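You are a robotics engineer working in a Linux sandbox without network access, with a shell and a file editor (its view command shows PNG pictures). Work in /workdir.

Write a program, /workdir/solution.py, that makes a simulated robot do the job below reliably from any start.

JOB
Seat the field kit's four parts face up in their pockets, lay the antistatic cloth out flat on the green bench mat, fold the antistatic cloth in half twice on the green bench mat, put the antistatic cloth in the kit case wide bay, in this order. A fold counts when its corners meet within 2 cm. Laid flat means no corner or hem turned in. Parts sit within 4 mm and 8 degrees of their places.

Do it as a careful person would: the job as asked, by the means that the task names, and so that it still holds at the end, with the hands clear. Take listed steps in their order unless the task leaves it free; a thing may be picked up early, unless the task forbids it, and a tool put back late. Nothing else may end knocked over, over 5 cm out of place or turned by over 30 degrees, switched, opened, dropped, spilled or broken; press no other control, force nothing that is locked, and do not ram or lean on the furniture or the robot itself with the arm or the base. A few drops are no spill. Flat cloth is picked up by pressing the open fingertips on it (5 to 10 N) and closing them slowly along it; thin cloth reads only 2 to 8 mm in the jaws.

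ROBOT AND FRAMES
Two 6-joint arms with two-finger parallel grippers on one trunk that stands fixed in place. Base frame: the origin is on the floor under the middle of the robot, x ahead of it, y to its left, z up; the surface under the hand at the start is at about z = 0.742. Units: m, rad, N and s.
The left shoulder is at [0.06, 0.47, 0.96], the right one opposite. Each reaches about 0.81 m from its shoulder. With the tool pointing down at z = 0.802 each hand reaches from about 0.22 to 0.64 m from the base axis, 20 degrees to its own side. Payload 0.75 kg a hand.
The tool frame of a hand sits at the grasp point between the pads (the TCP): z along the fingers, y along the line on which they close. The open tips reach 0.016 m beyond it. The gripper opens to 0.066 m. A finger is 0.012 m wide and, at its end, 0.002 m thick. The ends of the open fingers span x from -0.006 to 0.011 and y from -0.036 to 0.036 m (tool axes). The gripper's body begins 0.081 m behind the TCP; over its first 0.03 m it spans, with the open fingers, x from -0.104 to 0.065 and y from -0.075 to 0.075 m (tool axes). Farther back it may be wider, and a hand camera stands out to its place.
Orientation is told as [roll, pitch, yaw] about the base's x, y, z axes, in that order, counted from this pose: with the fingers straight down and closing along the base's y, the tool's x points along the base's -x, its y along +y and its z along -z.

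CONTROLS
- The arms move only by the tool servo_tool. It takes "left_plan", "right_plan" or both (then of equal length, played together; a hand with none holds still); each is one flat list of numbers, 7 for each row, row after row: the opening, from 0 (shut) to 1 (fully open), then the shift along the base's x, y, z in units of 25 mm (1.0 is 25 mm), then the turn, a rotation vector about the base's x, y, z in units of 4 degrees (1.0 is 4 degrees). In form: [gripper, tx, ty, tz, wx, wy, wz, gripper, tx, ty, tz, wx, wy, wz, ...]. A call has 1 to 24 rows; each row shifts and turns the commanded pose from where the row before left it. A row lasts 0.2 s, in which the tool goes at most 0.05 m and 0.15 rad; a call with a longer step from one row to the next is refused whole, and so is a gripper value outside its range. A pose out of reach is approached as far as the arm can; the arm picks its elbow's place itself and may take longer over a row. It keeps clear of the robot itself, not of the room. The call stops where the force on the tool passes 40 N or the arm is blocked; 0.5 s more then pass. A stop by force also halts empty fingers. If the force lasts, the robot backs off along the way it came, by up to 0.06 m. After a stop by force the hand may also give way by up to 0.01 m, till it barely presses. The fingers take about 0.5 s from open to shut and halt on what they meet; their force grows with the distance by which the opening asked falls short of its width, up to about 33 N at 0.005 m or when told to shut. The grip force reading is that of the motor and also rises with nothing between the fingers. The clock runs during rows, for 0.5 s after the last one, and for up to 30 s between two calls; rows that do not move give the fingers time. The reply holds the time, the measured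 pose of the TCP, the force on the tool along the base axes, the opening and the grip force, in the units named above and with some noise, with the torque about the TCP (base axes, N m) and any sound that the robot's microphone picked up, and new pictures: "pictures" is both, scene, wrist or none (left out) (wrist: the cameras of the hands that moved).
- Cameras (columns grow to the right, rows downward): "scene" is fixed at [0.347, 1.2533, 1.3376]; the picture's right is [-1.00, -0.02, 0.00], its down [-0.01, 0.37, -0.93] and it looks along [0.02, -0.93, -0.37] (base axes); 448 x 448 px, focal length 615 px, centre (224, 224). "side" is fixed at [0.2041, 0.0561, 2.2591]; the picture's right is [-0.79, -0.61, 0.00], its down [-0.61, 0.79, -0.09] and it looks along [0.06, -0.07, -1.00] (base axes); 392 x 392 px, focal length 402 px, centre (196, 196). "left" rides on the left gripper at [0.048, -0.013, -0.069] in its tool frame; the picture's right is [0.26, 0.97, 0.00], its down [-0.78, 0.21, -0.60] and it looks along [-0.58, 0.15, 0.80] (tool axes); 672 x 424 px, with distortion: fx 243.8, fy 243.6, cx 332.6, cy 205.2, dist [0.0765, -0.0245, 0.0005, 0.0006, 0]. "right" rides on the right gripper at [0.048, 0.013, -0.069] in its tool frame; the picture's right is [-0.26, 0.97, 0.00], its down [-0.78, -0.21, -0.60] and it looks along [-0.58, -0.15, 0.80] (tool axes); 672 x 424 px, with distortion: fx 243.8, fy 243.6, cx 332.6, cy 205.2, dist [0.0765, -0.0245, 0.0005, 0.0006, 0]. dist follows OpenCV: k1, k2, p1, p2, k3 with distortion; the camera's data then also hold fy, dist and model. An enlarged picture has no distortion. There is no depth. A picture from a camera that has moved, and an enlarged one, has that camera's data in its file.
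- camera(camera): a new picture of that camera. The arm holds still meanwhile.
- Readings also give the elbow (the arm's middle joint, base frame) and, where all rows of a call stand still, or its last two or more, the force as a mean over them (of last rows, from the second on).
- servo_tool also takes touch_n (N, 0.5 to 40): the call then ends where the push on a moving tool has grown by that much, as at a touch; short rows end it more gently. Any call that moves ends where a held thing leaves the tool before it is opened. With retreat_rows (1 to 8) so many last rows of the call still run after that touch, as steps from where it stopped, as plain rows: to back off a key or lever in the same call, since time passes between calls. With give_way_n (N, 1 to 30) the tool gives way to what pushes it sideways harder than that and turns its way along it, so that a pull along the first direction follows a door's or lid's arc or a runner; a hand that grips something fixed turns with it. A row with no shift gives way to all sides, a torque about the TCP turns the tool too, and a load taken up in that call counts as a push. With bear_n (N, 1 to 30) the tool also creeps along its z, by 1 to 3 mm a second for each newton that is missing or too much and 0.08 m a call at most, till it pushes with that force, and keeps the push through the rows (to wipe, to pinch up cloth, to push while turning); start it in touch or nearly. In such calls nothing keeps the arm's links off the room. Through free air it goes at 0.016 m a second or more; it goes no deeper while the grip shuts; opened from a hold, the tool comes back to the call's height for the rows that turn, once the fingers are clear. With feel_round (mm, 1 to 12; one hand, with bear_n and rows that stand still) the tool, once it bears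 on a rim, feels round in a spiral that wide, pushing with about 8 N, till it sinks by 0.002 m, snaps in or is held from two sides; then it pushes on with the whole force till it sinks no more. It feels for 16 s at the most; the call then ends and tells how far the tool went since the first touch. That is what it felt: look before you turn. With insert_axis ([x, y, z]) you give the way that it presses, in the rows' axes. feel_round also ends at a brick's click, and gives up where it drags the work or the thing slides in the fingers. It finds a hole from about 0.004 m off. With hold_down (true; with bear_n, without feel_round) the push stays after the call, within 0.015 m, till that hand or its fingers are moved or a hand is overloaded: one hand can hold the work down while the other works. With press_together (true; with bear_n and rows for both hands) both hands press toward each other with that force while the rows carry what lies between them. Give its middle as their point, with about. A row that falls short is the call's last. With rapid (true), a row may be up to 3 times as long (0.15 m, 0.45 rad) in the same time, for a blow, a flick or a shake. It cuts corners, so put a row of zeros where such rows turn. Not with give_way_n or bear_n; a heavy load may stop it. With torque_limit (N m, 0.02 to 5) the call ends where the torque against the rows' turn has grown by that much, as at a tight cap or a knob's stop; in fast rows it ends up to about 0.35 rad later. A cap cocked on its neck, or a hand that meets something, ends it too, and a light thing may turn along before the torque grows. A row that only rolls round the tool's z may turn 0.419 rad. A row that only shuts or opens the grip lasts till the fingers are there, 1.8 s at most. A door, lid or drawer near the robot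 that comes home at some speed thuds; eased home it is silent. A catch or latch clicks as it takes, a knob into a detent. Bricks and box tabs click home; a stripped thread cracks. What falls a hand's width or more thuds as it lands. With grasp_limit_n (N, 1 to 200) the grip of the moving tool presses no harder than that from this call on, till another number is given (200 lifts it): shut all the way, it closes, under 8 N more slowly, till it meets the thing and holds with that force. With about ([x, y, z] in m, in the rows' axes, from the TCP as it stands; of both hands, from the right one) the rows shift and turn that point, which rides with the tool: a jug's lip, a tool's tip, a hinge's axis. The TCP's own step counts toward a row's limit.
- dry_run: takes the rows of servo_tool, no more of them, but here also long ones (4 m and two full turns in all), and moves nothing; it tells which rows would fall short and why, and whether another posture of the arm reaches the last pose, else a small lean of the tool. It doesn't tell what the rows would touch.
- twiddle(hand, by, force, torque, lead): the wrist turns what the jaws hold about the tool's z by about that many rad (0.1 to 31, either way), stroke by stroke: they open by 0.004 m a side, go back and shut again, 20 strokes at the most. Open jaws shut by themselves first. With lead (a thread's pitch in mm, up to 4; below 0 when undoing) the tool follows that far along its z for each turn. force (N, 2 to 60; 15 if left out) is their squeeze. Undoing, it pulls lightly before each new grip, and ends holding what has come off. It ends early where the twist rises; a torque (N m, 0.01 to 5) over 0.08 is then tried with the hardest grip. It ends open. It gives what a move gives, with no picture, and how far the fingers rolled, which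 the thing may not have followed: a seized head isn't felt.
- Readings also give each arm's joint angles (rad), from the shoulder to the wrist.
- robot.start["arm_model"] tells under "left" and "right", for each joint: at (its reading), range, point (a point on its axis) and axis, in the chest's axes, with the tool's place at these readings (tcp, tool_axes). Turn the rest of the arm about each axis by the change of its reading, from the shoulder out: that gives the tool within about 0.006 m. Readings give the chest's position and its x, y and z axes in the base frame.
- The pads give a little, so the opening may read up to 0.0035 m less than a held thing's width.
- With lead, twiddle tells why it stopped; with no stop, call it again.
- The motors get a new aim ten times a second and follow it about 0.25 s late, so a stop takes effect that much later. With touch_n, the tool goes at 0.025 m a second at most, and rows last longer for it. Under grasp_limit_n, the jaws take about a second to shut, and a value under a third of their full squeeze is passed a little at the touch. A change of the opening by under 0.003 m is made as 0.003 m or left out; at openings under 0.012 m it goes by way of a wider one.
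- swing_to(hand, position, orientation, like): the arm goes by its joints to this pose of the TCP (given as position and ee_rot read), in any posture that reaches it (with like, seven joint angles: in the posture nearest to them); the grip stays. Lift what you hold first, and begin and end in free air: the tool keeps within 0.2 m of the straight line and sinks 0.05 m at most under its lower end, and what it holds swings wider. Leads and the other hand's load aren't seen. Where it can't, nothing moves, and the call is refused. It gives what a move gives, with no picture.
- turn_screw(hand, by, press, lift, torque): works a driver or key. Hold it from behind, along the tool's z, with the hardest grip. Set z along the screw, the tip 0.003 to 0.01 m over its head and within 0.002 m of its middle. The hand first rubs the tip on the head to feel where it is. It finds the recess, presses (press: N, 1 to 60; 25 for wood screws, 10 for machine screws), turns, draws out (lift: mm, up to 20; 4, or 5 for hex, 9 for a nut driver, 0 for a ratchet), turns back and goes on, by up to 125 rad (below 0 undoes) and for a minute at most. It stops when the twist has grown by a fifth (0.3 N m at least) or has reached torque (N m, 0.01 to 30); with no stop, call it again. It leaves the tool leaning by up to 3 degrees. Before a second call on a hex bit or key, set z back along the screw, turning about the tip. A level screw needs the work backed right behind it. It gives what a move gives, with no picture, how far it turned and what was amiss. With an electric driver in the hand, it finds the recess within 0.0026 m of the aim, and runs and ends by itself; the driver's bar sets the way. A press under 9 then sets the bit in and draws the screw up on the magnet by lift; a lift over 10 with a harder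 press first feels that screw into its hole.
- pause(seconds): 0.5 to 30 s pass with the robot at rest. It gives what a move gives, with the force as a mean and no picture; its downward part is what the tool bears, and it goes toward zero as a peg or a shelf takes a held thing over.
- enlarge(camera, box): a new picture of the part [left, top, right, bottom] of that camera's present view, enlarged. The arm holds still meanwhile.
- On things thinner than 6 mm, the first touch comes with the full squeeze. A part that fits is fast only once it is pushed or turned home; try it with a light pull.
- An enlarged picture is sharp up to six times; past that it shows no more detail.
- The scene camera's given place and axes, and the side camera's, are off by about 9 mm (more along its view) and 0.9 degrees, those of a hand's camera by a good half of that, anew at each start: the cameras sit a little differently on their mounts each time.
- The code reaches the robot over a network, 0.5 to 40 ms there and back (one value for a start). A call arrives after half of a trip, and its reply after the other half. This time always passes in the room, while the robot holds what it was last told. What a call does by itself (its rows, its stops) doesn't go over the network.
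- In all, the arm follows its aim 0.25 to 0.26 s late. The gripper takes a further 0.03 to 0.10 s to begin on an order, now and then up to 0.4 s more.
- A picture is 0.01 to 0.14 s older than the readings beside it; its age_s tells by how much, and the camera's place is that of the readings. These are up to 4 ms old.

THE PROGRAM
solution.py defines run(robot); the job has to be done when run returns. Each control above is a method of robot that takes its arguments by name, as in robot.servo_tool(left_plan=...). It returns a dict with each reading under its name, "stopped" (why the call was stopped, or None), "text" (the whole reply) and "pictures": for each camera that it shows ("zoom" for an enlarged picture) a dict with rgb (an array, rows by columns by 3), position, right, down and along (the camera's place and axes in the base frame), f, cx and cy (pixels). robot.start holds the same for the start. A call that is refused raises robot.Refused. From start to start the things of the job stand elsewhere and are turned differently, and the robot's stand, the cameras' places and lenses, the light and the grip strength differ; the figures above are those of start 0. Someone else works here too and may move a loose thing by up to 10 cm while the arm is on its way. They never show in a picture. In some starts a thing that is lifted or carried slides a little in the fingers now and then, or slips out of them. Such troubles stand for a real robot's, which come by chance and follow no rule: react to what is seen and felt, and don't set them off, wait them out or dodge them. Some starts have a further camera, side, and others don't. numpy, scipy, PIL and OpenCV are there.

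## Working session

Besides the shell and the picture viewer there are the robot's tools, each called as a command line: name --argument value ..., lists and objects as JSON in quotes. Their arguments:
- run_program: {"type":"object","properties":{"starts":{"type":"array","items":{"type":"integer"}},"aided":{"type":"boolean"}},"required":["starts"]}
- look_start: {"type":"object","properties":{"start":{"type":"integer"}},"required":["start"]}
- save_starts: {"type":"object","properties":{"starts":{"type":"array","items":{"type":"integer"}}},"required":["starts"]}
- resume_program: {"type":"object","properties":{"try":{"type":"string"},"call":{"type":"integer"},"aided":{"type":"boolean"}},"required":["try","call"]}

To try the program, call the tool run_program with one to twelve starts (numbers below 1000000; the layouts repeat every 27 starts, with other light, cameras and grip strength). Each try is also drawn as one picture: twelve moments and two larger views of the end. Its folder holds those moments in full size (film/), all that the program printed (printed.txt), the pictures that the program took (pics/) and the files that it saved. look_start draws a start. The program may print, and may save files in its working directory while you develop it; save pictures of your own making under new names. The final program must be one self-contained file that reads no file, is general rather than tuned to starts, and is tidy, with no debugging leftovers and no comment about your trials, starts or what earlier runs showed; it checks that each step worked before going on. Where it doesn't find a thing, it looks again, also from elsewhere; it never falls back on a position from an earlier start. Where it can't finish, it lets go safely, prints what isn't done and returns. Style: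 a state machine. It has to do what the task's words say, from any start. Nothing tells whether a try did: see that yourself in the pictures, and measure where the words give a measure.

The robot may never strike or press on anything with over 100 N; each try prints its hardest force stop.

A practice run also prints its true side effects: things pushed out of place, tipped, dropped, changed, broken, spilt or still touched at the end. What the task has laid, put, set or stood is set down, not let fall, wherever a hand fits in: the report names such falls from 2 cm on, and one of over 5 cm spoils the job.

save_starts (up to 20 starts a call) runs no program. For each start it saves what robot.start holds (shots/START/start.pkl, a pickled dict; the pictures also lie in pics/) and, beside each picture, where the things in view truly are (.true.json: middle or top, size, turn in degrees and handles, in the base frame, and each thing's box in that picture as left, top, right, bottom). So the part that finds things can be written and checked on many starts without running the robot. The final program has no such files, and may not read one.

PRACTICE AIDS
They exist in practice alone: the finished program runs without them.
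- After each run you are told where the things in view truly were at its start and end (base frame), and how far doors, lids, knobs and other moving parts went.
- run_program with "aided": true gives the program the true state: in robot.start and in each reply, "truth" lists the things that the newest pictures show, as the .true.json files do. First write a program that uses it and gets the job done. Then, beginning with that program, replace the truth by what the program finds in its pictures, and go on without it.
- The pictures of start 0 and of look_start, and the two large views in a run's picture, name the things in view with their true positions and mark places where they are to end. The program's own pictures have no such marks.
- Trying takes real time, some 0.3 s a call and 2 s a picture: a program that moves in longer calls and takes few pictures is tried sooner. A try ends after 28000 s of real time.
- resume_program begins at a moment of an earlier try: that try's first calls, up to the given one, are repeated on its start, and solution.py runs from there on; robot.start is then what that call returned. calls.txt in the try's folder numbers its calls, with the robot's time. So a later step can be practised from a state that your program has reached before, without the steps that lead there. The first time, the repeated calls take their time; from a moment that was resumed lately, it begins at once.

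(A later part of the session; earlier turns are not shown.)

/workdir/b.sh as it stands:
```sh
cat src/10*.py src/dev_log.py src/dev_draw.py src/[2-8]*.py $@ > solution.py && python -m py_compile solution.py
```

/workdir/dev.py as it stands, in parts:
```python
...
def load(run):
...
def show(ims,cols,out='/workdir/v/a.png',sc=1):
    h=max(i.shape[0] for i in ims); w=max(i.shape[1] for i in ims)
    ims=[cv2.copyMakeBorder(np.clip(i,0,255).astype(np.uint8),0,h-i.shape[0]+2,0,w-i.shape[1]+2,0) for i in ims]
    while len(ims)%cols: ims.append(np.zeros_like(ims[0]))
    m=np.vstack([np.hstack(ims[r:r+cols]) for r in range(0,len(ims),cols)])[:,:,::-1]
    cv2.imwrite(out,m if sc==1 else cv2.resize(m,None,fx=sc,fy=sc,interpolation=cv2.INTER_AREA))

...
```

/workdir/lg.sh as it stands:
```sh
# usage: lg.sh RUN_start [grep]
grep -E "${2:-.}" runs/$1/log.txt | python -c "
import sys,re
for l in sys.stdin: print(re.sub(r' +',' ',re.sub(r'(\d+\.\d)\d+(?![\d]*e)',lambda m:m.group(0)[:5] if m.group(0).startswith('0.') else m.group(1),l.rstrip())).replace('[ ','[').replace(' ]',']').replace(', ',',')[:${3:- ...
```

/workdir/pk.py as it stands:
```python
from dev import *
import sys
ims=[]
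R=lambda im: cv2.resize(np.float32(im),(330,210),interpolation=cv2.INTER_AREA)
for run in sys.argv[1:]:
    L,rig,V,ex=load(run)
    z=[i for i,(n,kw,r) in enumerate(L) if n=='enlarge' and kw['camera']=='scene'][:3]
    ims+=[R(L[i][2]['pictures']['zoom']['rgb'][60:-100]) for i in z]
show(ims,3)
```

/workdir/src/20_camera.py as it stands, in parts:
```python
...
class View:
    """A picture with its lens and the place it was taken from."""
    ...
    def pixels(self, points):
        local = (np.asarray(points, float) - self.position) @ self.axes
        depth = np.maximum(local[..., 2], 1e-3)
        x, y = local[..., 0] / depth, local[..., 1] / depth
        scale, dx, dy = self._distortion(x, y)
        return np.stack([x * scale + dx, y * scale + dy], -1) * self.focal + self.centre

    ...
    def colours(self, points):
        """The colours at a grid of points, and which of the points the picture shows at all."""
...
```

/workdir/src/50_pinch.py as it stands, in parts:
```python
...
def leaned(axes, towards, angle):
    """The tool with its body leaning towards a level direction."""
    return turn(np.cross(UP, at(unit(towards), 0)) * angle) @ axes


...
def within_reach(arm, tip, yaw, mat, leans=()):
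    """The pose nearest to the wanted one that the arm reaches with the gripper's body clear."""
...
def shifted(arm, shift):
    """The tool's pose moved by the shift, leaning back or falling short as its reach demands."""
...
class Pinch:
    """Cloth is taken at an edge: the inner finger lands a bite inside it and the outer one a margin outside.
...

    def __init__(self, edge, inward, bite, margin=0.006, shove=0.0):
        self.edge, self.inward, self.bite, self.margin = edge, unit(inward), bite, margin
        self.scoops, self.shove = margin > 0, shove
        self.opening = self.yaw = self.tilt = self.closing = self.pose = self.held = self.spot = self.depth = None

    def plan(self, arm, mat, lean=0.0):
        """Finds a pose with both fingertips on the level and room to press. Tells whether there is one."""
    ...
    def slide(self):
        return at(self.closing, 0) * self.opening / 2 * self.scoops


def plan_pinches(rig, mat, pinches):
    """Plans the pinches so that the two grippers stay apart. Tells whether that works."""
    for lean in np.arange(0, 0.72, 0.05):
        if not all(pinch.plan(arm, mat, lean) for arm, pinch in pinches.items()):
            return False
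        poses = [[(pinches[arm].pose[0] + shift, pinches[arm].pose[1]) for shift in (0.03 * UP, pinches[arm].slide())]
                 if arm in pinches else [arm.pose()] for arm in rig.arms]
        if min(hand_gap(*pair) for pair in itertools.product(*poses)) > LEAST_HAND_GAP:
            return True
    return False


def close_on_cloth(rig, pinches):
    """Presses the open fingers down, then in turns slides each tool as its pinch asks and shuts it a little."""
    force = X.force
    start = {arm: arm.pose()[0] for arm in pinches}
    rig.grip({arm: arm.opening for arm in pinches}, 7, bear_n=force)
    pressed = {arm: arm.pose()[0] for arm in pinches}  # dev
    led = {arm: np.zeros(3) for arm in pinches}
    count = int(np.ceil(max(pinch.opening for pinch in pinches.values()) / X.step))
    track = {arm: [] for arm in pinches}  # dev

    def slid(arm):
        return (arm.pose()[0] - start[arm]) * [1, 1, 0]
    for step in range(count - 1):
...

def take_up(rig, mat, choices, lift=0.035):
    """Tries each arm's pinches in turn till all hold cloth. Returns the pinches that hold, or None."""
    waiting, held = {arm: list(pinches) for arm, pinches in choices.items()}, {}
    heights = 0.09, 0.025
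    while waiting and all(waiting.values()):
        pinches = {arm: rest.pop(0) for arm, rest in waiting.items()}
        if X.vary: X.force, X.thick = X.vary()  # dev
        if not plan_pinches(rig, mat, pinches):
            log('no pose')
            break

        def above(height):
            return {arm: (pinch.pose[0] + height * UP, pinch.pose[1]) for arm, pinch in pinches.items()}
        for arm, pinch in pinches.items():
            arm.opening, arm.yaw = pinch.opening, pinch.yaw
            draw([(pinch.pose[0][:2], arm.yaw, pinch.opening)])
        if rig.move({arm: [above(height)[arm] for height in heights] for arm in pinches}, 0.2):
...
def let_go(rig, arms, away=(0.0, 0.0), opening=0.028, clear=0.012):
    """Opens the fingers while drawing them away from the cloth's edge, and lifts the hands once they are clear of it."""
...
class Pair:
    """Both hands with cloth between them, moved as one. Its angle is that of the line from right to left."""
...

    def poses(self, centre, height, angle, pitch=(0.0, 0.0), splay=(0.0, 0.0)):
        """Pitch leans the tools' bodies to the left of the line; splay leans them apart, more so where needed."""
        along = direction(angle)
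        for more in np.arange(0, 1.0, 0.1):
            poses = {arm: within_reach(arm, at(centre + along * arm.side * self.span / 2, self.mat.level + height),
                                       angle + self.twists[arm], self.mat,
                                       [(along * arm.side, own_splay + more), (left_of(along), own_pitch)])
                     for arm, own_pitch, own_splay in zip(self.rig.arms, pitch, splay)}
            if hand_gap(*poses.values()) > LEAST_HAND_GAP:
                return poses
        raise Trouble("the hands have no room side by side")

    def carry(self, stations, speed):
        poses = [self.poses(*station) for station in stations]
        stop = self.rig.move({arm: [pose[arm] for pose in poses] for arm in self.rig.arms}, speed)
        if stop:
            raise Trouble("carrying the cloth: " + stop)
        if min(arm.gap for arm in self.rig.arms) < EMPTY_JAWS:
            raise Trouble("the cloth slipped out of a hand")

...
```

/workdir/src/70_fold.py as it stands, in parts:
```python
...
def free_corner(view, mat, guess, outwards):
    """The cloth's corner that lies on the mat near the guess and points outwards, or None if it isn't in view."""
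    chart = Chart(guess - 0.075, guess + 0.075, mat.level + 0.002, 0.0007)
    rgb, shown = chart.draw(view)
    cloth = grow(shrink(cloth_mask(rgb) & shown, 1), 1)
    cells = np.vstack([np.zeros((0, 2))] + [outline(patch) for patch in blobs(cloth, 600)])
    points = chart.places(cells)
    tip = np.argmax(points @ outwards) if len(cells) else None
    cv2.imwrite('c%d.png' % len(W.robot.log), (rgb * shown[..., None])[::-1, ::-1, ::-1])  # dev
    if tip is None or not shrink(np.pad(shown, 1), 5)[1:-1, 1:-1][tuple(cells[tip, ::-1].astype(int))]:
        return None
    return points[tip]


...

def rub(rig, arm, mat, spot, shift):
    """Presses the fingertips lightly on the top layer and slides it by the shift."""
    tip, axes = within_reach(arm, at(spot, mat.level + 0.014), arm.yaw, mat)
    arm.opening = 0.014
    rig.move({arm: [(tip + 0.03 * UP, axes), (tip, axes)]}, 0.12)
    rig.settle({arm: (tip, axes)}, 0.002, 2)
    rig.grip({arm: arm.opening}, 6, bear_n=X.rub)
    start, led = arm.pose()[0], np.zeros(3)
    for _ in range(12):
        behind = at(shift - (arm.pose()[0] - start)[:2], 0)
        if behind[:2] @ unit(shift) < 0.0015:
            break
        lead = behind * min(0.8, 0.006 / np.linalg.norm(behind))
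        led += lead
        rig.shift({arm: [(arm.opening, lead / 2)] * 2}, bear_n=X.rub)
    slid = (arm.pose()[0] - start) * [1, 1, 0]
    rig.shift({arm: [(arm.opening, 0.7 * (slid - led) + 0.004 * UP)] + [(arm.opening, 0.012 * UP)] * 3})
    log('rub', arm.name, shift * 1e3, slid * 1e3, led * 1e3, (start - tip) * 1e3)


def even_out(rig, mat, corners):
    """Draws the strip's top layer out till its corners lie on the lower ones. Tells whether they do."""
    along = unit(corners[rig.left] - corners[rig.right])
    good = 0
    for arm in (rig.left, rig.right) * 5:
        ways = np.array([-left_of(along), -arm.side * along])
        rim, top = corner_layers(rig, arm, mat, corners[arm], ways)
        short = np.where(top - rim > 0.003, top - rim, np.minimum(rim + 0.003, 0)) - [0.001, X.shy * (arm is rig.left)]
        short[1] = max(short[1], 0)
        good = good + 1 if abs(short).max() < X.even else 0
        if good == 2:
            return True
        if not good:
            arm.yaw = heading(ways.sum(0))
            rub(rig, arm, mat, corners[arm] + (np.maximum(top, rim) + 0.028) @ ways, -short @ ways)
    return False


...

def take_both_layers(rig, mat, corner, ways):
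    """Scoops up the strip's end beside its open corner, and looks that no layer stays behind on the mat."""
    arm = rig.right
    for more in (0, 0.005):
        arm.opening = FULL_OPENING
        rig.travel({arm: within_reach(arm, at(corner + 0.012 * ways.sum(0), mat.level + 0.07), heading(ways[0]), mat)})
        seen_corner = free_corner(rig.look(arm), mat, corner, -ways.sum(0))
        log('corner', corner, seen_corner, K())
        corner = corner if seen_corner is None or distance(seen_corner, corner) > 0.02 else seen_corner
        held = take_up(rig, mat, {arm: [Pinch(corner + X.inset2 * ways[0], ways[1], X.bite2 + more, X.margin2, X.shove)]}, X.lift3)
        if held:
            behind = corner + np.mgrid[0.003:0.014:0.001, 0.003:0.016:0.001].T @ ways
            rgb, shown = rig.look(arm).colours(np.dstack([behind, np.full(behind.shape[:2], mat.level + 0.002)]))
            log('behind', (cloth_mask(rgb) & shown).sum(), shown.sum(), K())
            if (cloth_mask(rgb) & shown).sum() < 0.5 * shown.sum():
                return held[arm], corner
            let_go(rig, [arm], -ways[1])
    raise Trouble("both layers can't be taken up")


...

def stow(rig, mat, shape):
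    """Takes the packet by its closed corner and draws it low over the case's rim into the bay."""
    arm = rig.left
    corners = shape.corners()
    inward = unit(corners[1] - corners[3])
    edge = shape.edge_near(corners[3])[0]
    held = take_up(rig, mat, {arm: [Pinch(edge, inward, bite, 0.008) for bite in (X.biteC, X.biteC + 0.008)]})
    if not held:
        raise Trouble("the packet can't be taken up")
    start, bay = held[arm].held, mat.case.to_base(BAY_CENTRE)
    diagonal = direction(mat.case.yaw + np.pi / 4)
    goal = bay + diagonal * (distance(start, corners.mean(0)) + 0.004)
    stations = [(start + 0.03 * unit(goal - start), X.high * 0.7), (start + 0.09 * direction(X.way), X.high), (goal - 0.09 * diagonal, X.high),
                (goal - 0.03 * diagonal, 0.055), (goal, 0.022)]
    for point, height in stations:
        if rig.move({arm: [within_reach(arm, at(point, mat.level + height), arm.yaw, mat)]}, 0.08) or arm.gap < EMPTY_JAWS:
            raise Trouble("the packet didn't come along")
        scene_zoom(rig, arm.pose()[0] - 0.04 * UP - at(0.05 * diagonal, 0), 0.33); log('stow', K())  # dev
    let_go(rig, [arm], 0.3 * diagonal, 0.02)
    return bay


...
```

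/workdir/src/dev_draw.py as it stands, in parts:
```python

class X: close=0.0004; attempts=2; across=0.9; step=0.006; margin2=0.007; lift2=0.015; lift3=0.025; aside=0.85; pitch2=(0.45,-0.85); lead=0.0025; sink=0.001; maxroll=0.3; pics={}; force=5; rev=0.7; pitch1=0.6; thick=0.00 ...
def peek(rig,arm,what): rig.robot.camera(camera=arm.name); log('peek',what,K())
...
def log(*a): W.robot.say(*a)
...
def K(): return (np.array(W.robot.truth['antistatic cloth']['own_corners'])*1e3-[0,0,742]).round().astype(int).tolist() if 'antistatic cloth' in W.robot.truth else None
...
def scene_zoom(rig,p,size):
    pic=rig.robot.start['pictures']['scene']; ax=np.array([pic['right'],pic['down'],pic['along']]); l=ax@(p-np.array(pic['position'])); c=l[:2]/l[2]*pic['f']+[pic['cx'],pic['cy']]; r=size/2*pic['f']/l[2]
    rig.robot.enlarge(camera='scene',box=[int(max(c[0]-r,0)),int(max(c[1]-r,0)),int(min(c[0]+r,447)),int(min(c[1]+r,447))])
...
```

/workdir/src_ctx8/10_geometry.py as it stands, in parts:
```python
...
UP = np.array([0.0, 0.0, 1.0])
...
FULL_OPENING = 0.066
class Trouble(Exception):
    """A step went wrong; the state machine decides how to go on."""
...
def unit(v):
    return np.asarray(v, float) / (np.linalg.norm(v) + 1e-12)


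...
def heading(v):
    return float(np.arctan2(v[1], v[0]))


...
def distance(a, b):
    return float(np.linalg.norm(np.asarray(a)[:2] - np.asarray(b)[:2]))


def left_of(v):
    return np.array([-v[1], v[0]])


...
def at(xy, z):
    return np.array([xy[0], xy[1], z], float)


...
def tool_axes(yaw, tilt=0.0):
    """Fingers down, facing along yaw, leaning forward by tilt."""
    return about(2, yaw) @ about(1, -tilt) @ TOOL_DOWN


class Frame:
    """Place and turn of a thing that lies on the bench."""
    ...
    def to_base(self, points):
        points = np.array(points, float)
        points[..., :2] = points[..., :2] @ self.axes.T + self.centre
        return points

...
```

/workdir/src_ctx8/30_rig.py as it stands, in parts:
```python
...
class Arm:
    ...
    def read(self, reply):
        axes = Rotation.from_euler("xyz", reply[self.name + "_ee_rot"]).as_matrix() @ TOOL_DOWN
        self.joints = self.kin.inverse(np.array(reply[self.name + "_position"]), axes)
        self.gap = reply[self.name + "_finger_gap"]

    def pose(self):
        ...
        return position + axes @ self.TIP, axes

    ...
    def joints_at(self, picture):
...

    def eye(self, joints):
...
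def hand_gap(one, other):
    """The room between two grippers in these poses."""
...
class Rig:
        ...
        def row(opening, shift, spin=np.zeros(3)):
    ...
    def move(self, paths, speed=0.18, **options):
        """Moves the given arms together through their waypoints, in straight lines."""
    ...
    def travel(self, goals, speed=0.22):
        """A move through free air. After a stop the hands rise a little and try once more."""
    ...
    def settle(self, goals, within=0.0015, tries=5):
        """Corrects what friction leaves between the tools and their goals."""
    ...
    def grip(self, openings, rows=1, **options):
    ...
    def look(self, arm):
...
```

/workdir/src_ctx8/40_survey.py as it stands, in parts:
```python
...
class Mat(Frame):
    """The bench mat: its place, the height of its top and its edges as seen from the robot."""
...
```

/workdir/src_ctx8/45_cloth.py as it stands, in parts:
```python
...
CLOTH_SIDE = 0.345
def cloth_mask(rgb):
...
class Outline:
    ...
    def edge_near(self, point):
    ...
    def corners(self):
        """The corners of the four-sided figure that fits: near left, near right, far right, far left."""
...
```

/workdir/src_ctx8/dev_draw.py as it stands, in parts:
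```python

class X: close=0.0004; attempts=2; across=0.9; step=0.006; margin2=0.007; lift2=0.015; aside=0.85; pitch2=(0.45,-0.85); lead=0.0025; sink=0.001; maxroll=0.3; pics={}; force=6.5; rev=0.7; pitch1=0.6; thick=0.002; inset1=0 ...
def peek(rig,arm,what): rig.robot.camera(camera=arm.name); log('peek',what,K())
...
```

```bash
cd /workdir; python - <<'E'
import re
p='src/50_pinch.py'; s=open(p).read()
s=s.replace('''    def poses(self, centre, height, angle, pitch=(0.0, 0.0), splay=(0.0, 0.0)):
        """Pitch leans the tools' bodies to the left of the line; splay leans them apart, more so where needed."""''','''    def poses(self, centre, height, angle, pitch=(0.0, 0.0), splay=(0.0, 0.0), turns=(0.0, 0.0)):
        """Pitch leans the tools' bodies to the left of the line; splay leans them apart, more so where needed."""''')
s=s.replace("angle + self.twists[arm], self.mat,","angle + self.twists[arm] + own_turn, self.mat,")
s=s.replace("for arm, own_pitch, own_splay in zip(self.rig.arms, pitch, splay)}","for arm, own_pitch, own_splay, own_turn in zip(self.rig.arms, pitch, splay, turns)}")
s=s.replace("def take_up(rig, mat, choices, lift=0.035):","def take_up(rig, mat, choices, lift=0.035, lean=0.0):")
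s=s.replace("def plan_pinches(rig, mat, pinches):","def plan_pinches(rig, mat, pinches, least_lean=0.0):").replace("for lean in np.arange(0, 0.72, 0.05):","for lean in np.arange(least_lean, 0.72, 0.05):")
s=s.replace("        if not plan_pinches(rig, mat, pinches):\n            log(","        if not plan_pinches(rig, mat, pinches, lean):\n            log(")
open(p,'w').write(s)
p='src/70_fold.py'; s=open(p).read()
s=s.replace("def rub(rig, arm, mat, spot, shift):","def rub(rig, arm, mat, spot, shift, force):").replace("bear_n=X.rub","bear_n=force")
s=s.replace('''    rig.move({arm: [(tip + 0.03 * UP, axes), (tip, axes)]}, 0.12)
    rig.settle({arm: (tip, axes)}, 0.002, 2)
''','''    rig.move({arm: [(tip + 0.03 * UP, axes), (tip, axes)]}, 0.12)
    rig.move({arm: [(tip - 0.014 * UP, axes)]}, 0.03)
''')
s=s.replace("for arm in (rig.left, rig.right) * 5:","for count, arm in enumerate((rig.left, rig.right) * 5):").replace("-short @ ways)","-short @ ways, X.rub + 0.3 * count)")
a=s.index('def take_both_layers'); b=s.index('def stow')
s=s[:a]+'''def take_open_corner(rig, mat, corner, ways):
    """Scoops up the strip's open corner, and looks that no layer stays behind on the mat."""
    arm, diagonal = rig.right, unit(ways.sum(0))
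    arm.opening = FULL_OPENING
    rig.travel({arm: within_reach(arm, at(corner, mat.level + 0.07), heading(left_of(diagonal)), mat)})
    found = free_corner(rig.look(arm), mat, corner, -diagonal)
    log('corner', corner, found, K())
    corner = corner if found is None or distance(found, corner) > 0.02 else found
    X.pics = dict(pictures='wrist')  # dev
    held = take_up(rig, mat, {arm: [Pinch(corner, diagonal, X.bite2, X.margin2, X.shove)]}, X.lift3, X.leanK)
    X.pics = {}  # dev
    if held:
        behind = corner + np.mgrid[0.002:0.012:0.001, 0.002:0.012:0.001].T @ ways
        rgb, shown = rig.look(arm).colours(np.dstack([behind, np.full(behind.shape[:2], mat.level + 0.002)]))
        log('behind', (cloth_mask(rgb) & shown).sum(), shown.sum(), K())
        if (cloth_mask(rgb) & shown).sum() <= 0.5 * shown.sum():
            return held[arm]
    raise Trouble("the strip's corner can't be taken up with both layers")


def fold_again(rig, mat, shape):
    """Takes the strip's left end, tows the other end within reach of both hands and turns the first over onto it.

    Returns where the lowest layer's corner lies, and the ways into the packet from there.
    """
    left, right = rig.arms
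    near_left, near_right, far_right, far_left = shape.corners()
    inward = unit(near_right - near_left)
    along = left_of(inward)
    grasp = take_open_corner(rig, mat, near_left, np.array([along, inward]))
    edge = shape.edge_near(far_left - 0.02 * along)[0]
    held = take_up(rig, mat, {left: [Pinch(edge, inward, X.biteM + more, 0.008) for more in (0, 0.006, 0.012)]}, X.lift3)
    if not held:
        raise Trouble("the strip's end can't be taken up")
    pair = Pair(rig, mat, {right: grasp, **held})
    inset = grasp.depth / np.sqrt(2)
    pair.span = (held[left].spot - grasp.spot) @ along - X.slack
    tow = max(0.0, min(mat.left - 0.185, X.endy) - near_right[1])
    corner, twist = near_right - tow * inward, np.pi / 4

    def station(forward, height, pitch=(0.4, -0.3), splay=0.1, turned=1.0):
        return (corner - (inset + forward) * inward + (inset + pair.span / 2) * along, height, heading(along),
                pitch, (0.0, splay), (0.0, -turned * twist))
    length = CLOTH_SIDE - 2 * inset
    pair.carry([(pair.centre, 0.06, pair.angle, (0.2, -0.1), (0.0, 0.3), (0.0, -twist / 2)),
                station(length - 0.6 * tow - 0.01, 0.13, splay=0.4), station(length - 0.03, 0.13, splay=0.4),
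                station(0.19, 0.14, splay=0.3), station(0.08, 0.125)], 0.08)
    found = free_corner(rig.look(right), mat, corner, inward - along)
    log('end', corner, found, K())
    if found is None:
        raise Trouble("the strip's free corner isn't to be seen")
    inward = unit(found - (corner - (CLOTH_SIDE + 0.1) * inward))
    corner, along = found, left_of(inward)
    pair.carry([station(0.05, 0.1, (0.2, -0.45), 0.35, 1.3), station(X.backM, X.highM, (0.2, -0.55), 0.45, 1.5)], 0.08)
    peek(rig, right, 'M down'); scene_zoom(rig, at(corner + 0.07 * (along - inward), mat.level + 0.03), 0.26)  # dev
    rig.grip({left: 0.05})
    rig.move({left: [shifted(left, 0.05 * UP), shifted(left, at(-0.12 * inward, 0.14))]})
    outwards = unit(inward - along)
    axes = leaned(tool_axes(heading(left_of(outwards)), grasp.tilt / 2), outwards, X.pitchK)
    goal = at(corner - (grasp.depth + X.out2) * outwards, mat.level + X.highK), axes
    rig.move({right: [(goal[0] + at(-0.004 * outwards, 0.015), axes), goal]}, 0.06)
    rig.settle({right: goal}, 0.0015, 4)
    peek(rig, right, 'placed'); scene_zoom(rig, at(corner + 0.07 * (along - inward), mat.level + 0.03), 0.26)  # dev
    let_go(rig, [right], outwards, 0.022, 0.04)
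    return corner, np.array([along, -inward])


'''+s[b:]
open(p,'w').write(s)
p='src/dev_draw.py'; s=open(p).read()
s=s.replace("rub=3;","rub=4; leanK=0.2; slack=0.004; pitchK=0.8;").replace("bite2=0.028","bite2=0.03").replace("margin2=0.007","margin2=0.009").replace("shove=0.002","shove=0.0").replace("lift3=0.025","lift3=0.02")
open(p,'w').write(s)
E
sed -i "s/(rgb \* shown\[..., None\])\[::-1, ::-1, ::-1\])/np.uint8(np.clip(rgb * shown[..., None], 0, 255))[::-1, ::-1, ::-1])/" src/70_fold.py
cat >> seq.py <<'E'
def kseq(runs,cols=7,sc=0.8):
    ims=[]
    for run in runs:
        L,rig,V,extra=load(run); a=rig.right; row=[]; out=[]; p0=None
        for i,(n,kw,r) in enumerate(L):
            if n=='servo_tool' and 'right' in r['pictures'] and len(row)<cols-1 or (n=='camera' and row and len(row)<cols and 'right' in r['pictures']):
                p=r['pictures']['right']; a.read(r); v=View(p,*a.eye(a.joints_at(p))); t,ax=a.pose(); q=v.pixels(t).astype(int)
                p0=t if p0 is None else p0
                out.append('%.0f/z%.1f/r%.1f'%(distance(t,p0)*1e3,t[2]*1e3-742,ax[2,1]*-1e3*a.gap))
                row.append(cv2.resize(v.rgb[max(q[1]-100,0):q[1]+50,q[0]-90:q[0]+90]*1.3,None,fx=sc,fy=sc,interpolation=cv2.INTER_CUBIC))
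                if n=='camera': break
        print(run,*out); ims+=(row+[np.zeros((4,4,3))]*cols)[:cols]
    show(ims,cols,out='/workdir/v/b.png')
E
sh b.sh res.py l1m.py && python chk.py
```

```text
unused: ['PRESS_ON_CLOTH', 'run']
X missing set()
```

resume_program --try "030_start4" --call 178 --aided true

```text
start 4: the program ran to its end; ended at 290 s after 83 calls; force stops 0; side effects: fk cloth is still touched; picture: runs/055_start4/film.png
truly, at the start (base frame, m): strap tester middle [0.316, 0.225, 0.757], turned 111.0 degrees; earthing block middle [0.443, 0.462, 0.759], turned -124.0 degrees; fuse pack middle [0.331, 0.481, 0.757], turned 179.0 degrees; cord reel middle [0.303, 0.305, 0.756], turned 123.0 degrees; antistatic cloth middle [0.511, -0.452, 0.757], its own corners [[0.38, -0.437, 0.741], [0.513, -0.388, 0.741], [0.569, -0.545, 0.741], [0.492, -0.563, 0.741]], 27% lying open; green bench mat top [0.5, -0.09, 0.742], turned -90.0 degrees; kit case wide bay top [0.565, 0.272, 0.744], turned -90.0 degrees; kit case middle [0.528, 0.272, 0.753], turned -180.0 degrees
truly, at the end (base frame, m): strap tester middle [0.316, 0.225, 0.757], turned 111.0 degrees; earthing block middle [0.443, 0.462, 0.759], turned -124.0 degrees; fuse pack middle [0.331, 0.481, 0.757], turned 179.0 degrees; cord reel middle [0.303, 0.305, 0.756], turned 123.0 degrees; antistatic cloth middle [0.372, -0.112, 0.744], its own corners [[0.311, 0.031, 0.747], [0.308, 0.029, 0.749], [0.289, -0.282, 0.747], [0.29, -0.284, 0.743]], 49% lying open; green bench mat top [0.5, -0.09, 0.742], turned -90.0 degrees; kit case wide bay top [0.565, 0.272, 0.744], turned -90.0 degrees; kit case middle [0.528, 0.272, 0.753], turned -180.0 degrees
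290.1 True [[287, 60, 1], [286, 54, 2], [289, -282, 5], [290, -284, 1]] EXC Trouble("the strip's end can't be taken up")
```

```bash
cd /workdir; cat > rs.sh <<'E'
sh lg.sh $1 "${2:-rub|even|slid|corner|behind| end |peek| P |TROUBLE|rror}" 200 | sed 's/\[0\.[0-9]* -*0\.[0-9]*\] \[0\.9[0-9]* -*0\.[0-9]*\]//'
E
sh rs.sh 055_start4; python -c "
from seq import *
kseq(['055_start4'])"; python pk.py 055_start4; python -c "
import cv2,numpy as np
a,b=cv2.imread('v/a.png'),cv2.imread('v/b.png'); w=max(a.shape[1],b.shape[1]); cv2.imwrite('v/a.png',np.vstack([cv2.copyMakeBorder(x,0,0,0,w-x.shape[1],0) for x in (b,a)]))"
```

```text
23 t228 rub left [-13.4 -0.106] [-12.3 0.607 0.] [-34.1 -0.591 0.] [2.4 -1.3 -13.6]
34 t241 rub right [-9.4 -0.074] [-8.1 1.8 -0.] [-23.8 -2.2 0.] [2.7 1.3 -12.9]
40 t245 even True [[287,60,1],[286,54,2],[289,-282,5],[290,-284,1]]
52 t255 corner [0.288 0.056] [0.288 0.059] [[287,60,1],[286,54,2],[289,-282,5],[290,-284,1]]
76 t284 slid right -0.001 0.020 0.019 across -0.002 5 0.002 0.030 [3,7,10,13,17,21]
78 t286 P right scoop 0.03 tilt 0.21 0.002 OK
80 t287 behind 0 28 [[311,31,5],[308,29,7],[289,-282,5],[290,-284,1]]
83 t290 the strip's end can't be taken upTraceback (most recent call last):
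  File "<string>", line 3, in <module>
    kseq(['055_start4'])
    ~~~~^^^^^^^^^^^^^^^^
  File "/workdir/seq.py", line 59, in kseq
    p=r['pictures']['right']; a.read(r); v=View(p,*a.eye(a.joints_at(p))); t,ax=a.pose(); q=v.pixels(t).astype(int)
                              ~~~~~~^^^
  File "<string>", line 330, in read
KeyError: 'right_ee_rot'
Traceback (most recent call last):
  File "/workdir/pk.py", line 9, in <module>
    show(ims,3)
    ~~~~^^^^^^^
  File "/workdir/dev.py", line 28, in show
    h=max(i.shape[0] for i in ims); w=max(i.shape[1] for i in ims)
ValueError: max() iterable argument is empty
```

View /workdir/v/a.png

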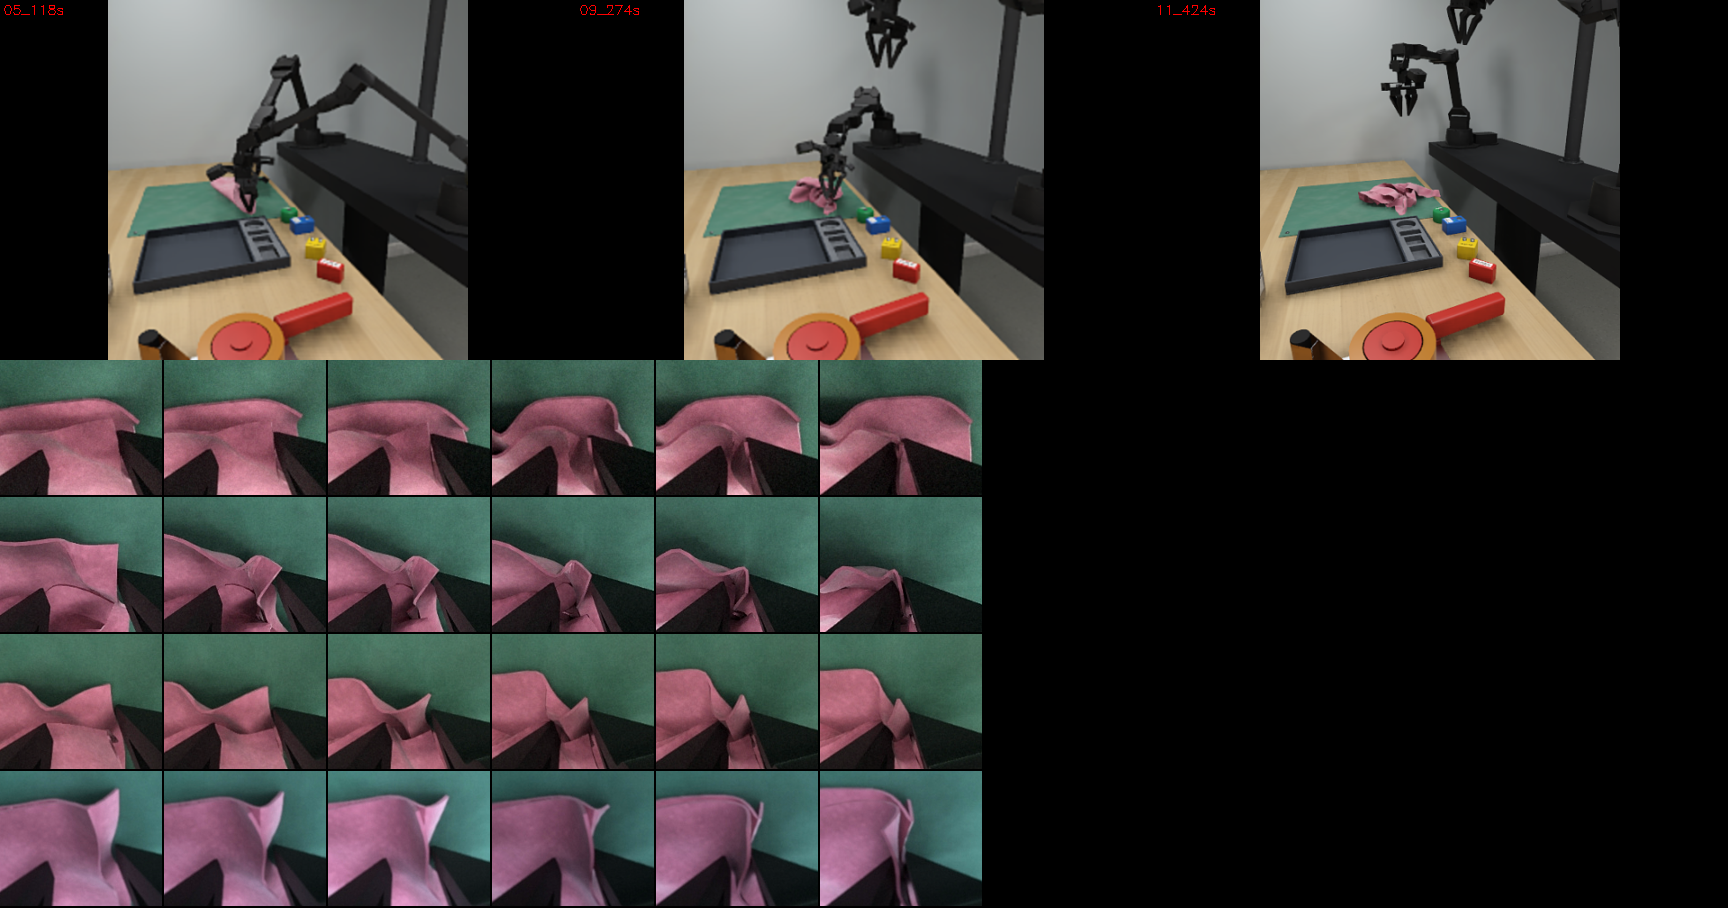

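```bash
cd /workdir; sed -i "s/p=r\['pictures'\]\['right'\]; a.read(r); v=View(p,\*a.eye(a.joints_at(p))); t,ax=a.pose(); q=v.pixels(t).astype(int)/p=r['pictures']['right']; a.read(r if n!='camera' else L[i-1][2]); v=View(p,*a.eye(a.joints_at(p))); t,ax=a.pose(); q=v.pixels(t).astype(int)/" seq.py
cat > pk.py <<'E'
from seq import *
import os
R=lambda im: cv2.resize(np.float32(im),(300,190),interpolation=cv2.INTER_AREA)
rows=[]
for run in sys.argv[1:]:
    kseq([run],7,0.72); rows.append(cv2.imread('v/b.png'))
    L,rig,V,ex=load(run)
    z=[i for i,(n,kw,r) in enumerate(L) if n=='enlarge' and kw['camera']=='scene'][:3]
    if z: show([R(L[i][2]['pictures']['zoom']['rgb'][60:-100]) for i in z],3); rows.append(cv2.imread('v/a.png'))
w=max(r.shape[1] for r in rows); cv2.imwrite('v/a.png',np.vstack([cv2.copyMakeBorder(x,0,0,0,w-x.shape[1],0) for x in rows]))
E
python pk.py 055_start4; python - <<'E'
from dev import *
L,rig,V,ex=load('055_start4'); mat=Mat(*ex['mat']); mat.case=Frame(*mat.to_base([0.028,0.362]),mat.yaw); l,r=rig.arms
r.read(L[79][2]); print(r.pose()[0])
for x in (0.43,0.44,0.45):
    P=Pinch(np.array([x,0.06]),np.array([0,-1.]),0.022,0.008); print(P.plan(l,mat),P.yaw,P.tilt,[[round(1e3*hand_gap((P.pose[0]+s,P.pose[1]),(r.pose()[0],tool_axes(0.78,t)))) for s in (0.03*UP,P.slide())] for t in (0.2,0.35,0.5)])
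E
grep "layers" runs/055_start4/log.txt | cut -c1-60;  grep SEEN runs/055_start4/log.txt | tail -1
```

```text
055_start4 0/z1.2/r1.5 5/z1.3/r1.3 8/z1.6/r1.2 11/z1.6/r1.0 14/z1.7/r0.8 18/z1.8/r0.4 23/z5.4/r0.1
[0.31   0.0309 0.7474]
True 0.0 0.0 [[-23, -6], [-8, 5], [10, 19]]
True 0.0 0.0 [[-14, 1], [2, 13], [19, 27]]
True 0.0 0.0 [[-4, 9], [11, 22], [29, 36]]
13 t216 layers left [-1.  -1.5 13.5 -1.5] [0.2884 0.0561] [1
26 t231 layers right [ 0.  -1.5 10.5 -1.5] [ 0.291  -0.2815]
37 t243 layers left [-1.   -1.5   4.35 -0.5 ] [0.2884 0.0561
40 t245 layers right [-1.  -1.   1.5 -1. ] [ 0.291  -0.2815]
49 t252 SEEN 2 heap 0.48 0.50 [[287, 60, 1], [286, 54, 2], [289, -282, 5], [290, -284, 1]] [94, 94, 98, 98]
```

View /workdir/v/a.png

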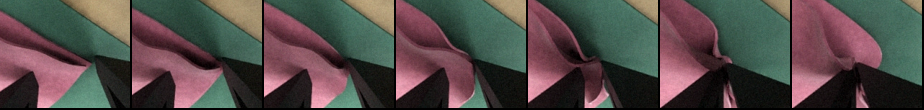

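```bash
cd /workdir && ls && wc -l src/* && cat b.sh && cat l1m.py
```

```text
__pycache__
b.sh
cal.pkl
cal1.py
cal2.py
cat_im.py
chk.py
col.py
dev.py
e1.py
e10m.py
e11m.py
e2.py
e3.py
e4.py
e4m.py
e5.py
e5m.py
e6.py
e6m.py
e7m.py
e8.py
e8m.py
e9.py
e9m.py
f0.py
f1m.py
f2.py
f2m.py
f3m.py
fing.py
fl.py
g1m.py
g2m.py
g3m.py
g4m.py
g5m.py
geo.py
h1m.py
h2m.py
hys.py
j1m.py
j2m.py
k1m.py
l1m.py
lg.sh
lib0.py
mkres.py
mm.py
mont.py
p1m.py
p2m.py
p3m.py
pics
pk.py
pm.py
res.py
rs.sh
runs
seq.py
shots
solution.py
src
src_ctx7
src_ctx8
start0
t.py
t2.py
tab.py
tr.py
v
var.py
   124 src/10_geometry.py
   165 src/20_camera.py
   210 src/30_rig.py
   132 src/40_survey.py
   191 src/42_kit.py
   216 src/43_seat.py
   134 src/45_cloth.py
   248 src/50_pinch.py
   168 src/60_flatten.py
   237 src/70_fold.py
   120 src/80_job.py
    55 src/dev_draw.py
    23 src/dev_log.py
  2023 total
cat src/10*.py src/dev_log.py src/dev_draw.py src/[2-8]*.py $@ > solution.py && python -m py_compile solution.py
def body(rig,mat):
    L,R=rig.arms
    sh=see_cloth(rig,mat,mat.centre+[-0.1,0]); nl,nr,fr,fl=sh.corners()
    ok=even_out(rig,mat,{L:nl,R:nr}); log('even',ok,K()); W.hist.append(ok)
    sh=see_cloth(rig,mat,sh.centre); W.hist.append(K())
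    c,ways=fold_again(rig,mat,sh)
    rig.travel({L:parked(L)}); corner_layers(rig,R,mat,c,ways); scene_zoom(rig,at(c+0.07*ways.sum(0),mat.level+0.03),0.26); W.hist+=[K(),spread()[-1]]
run=guarded(body,True)
```

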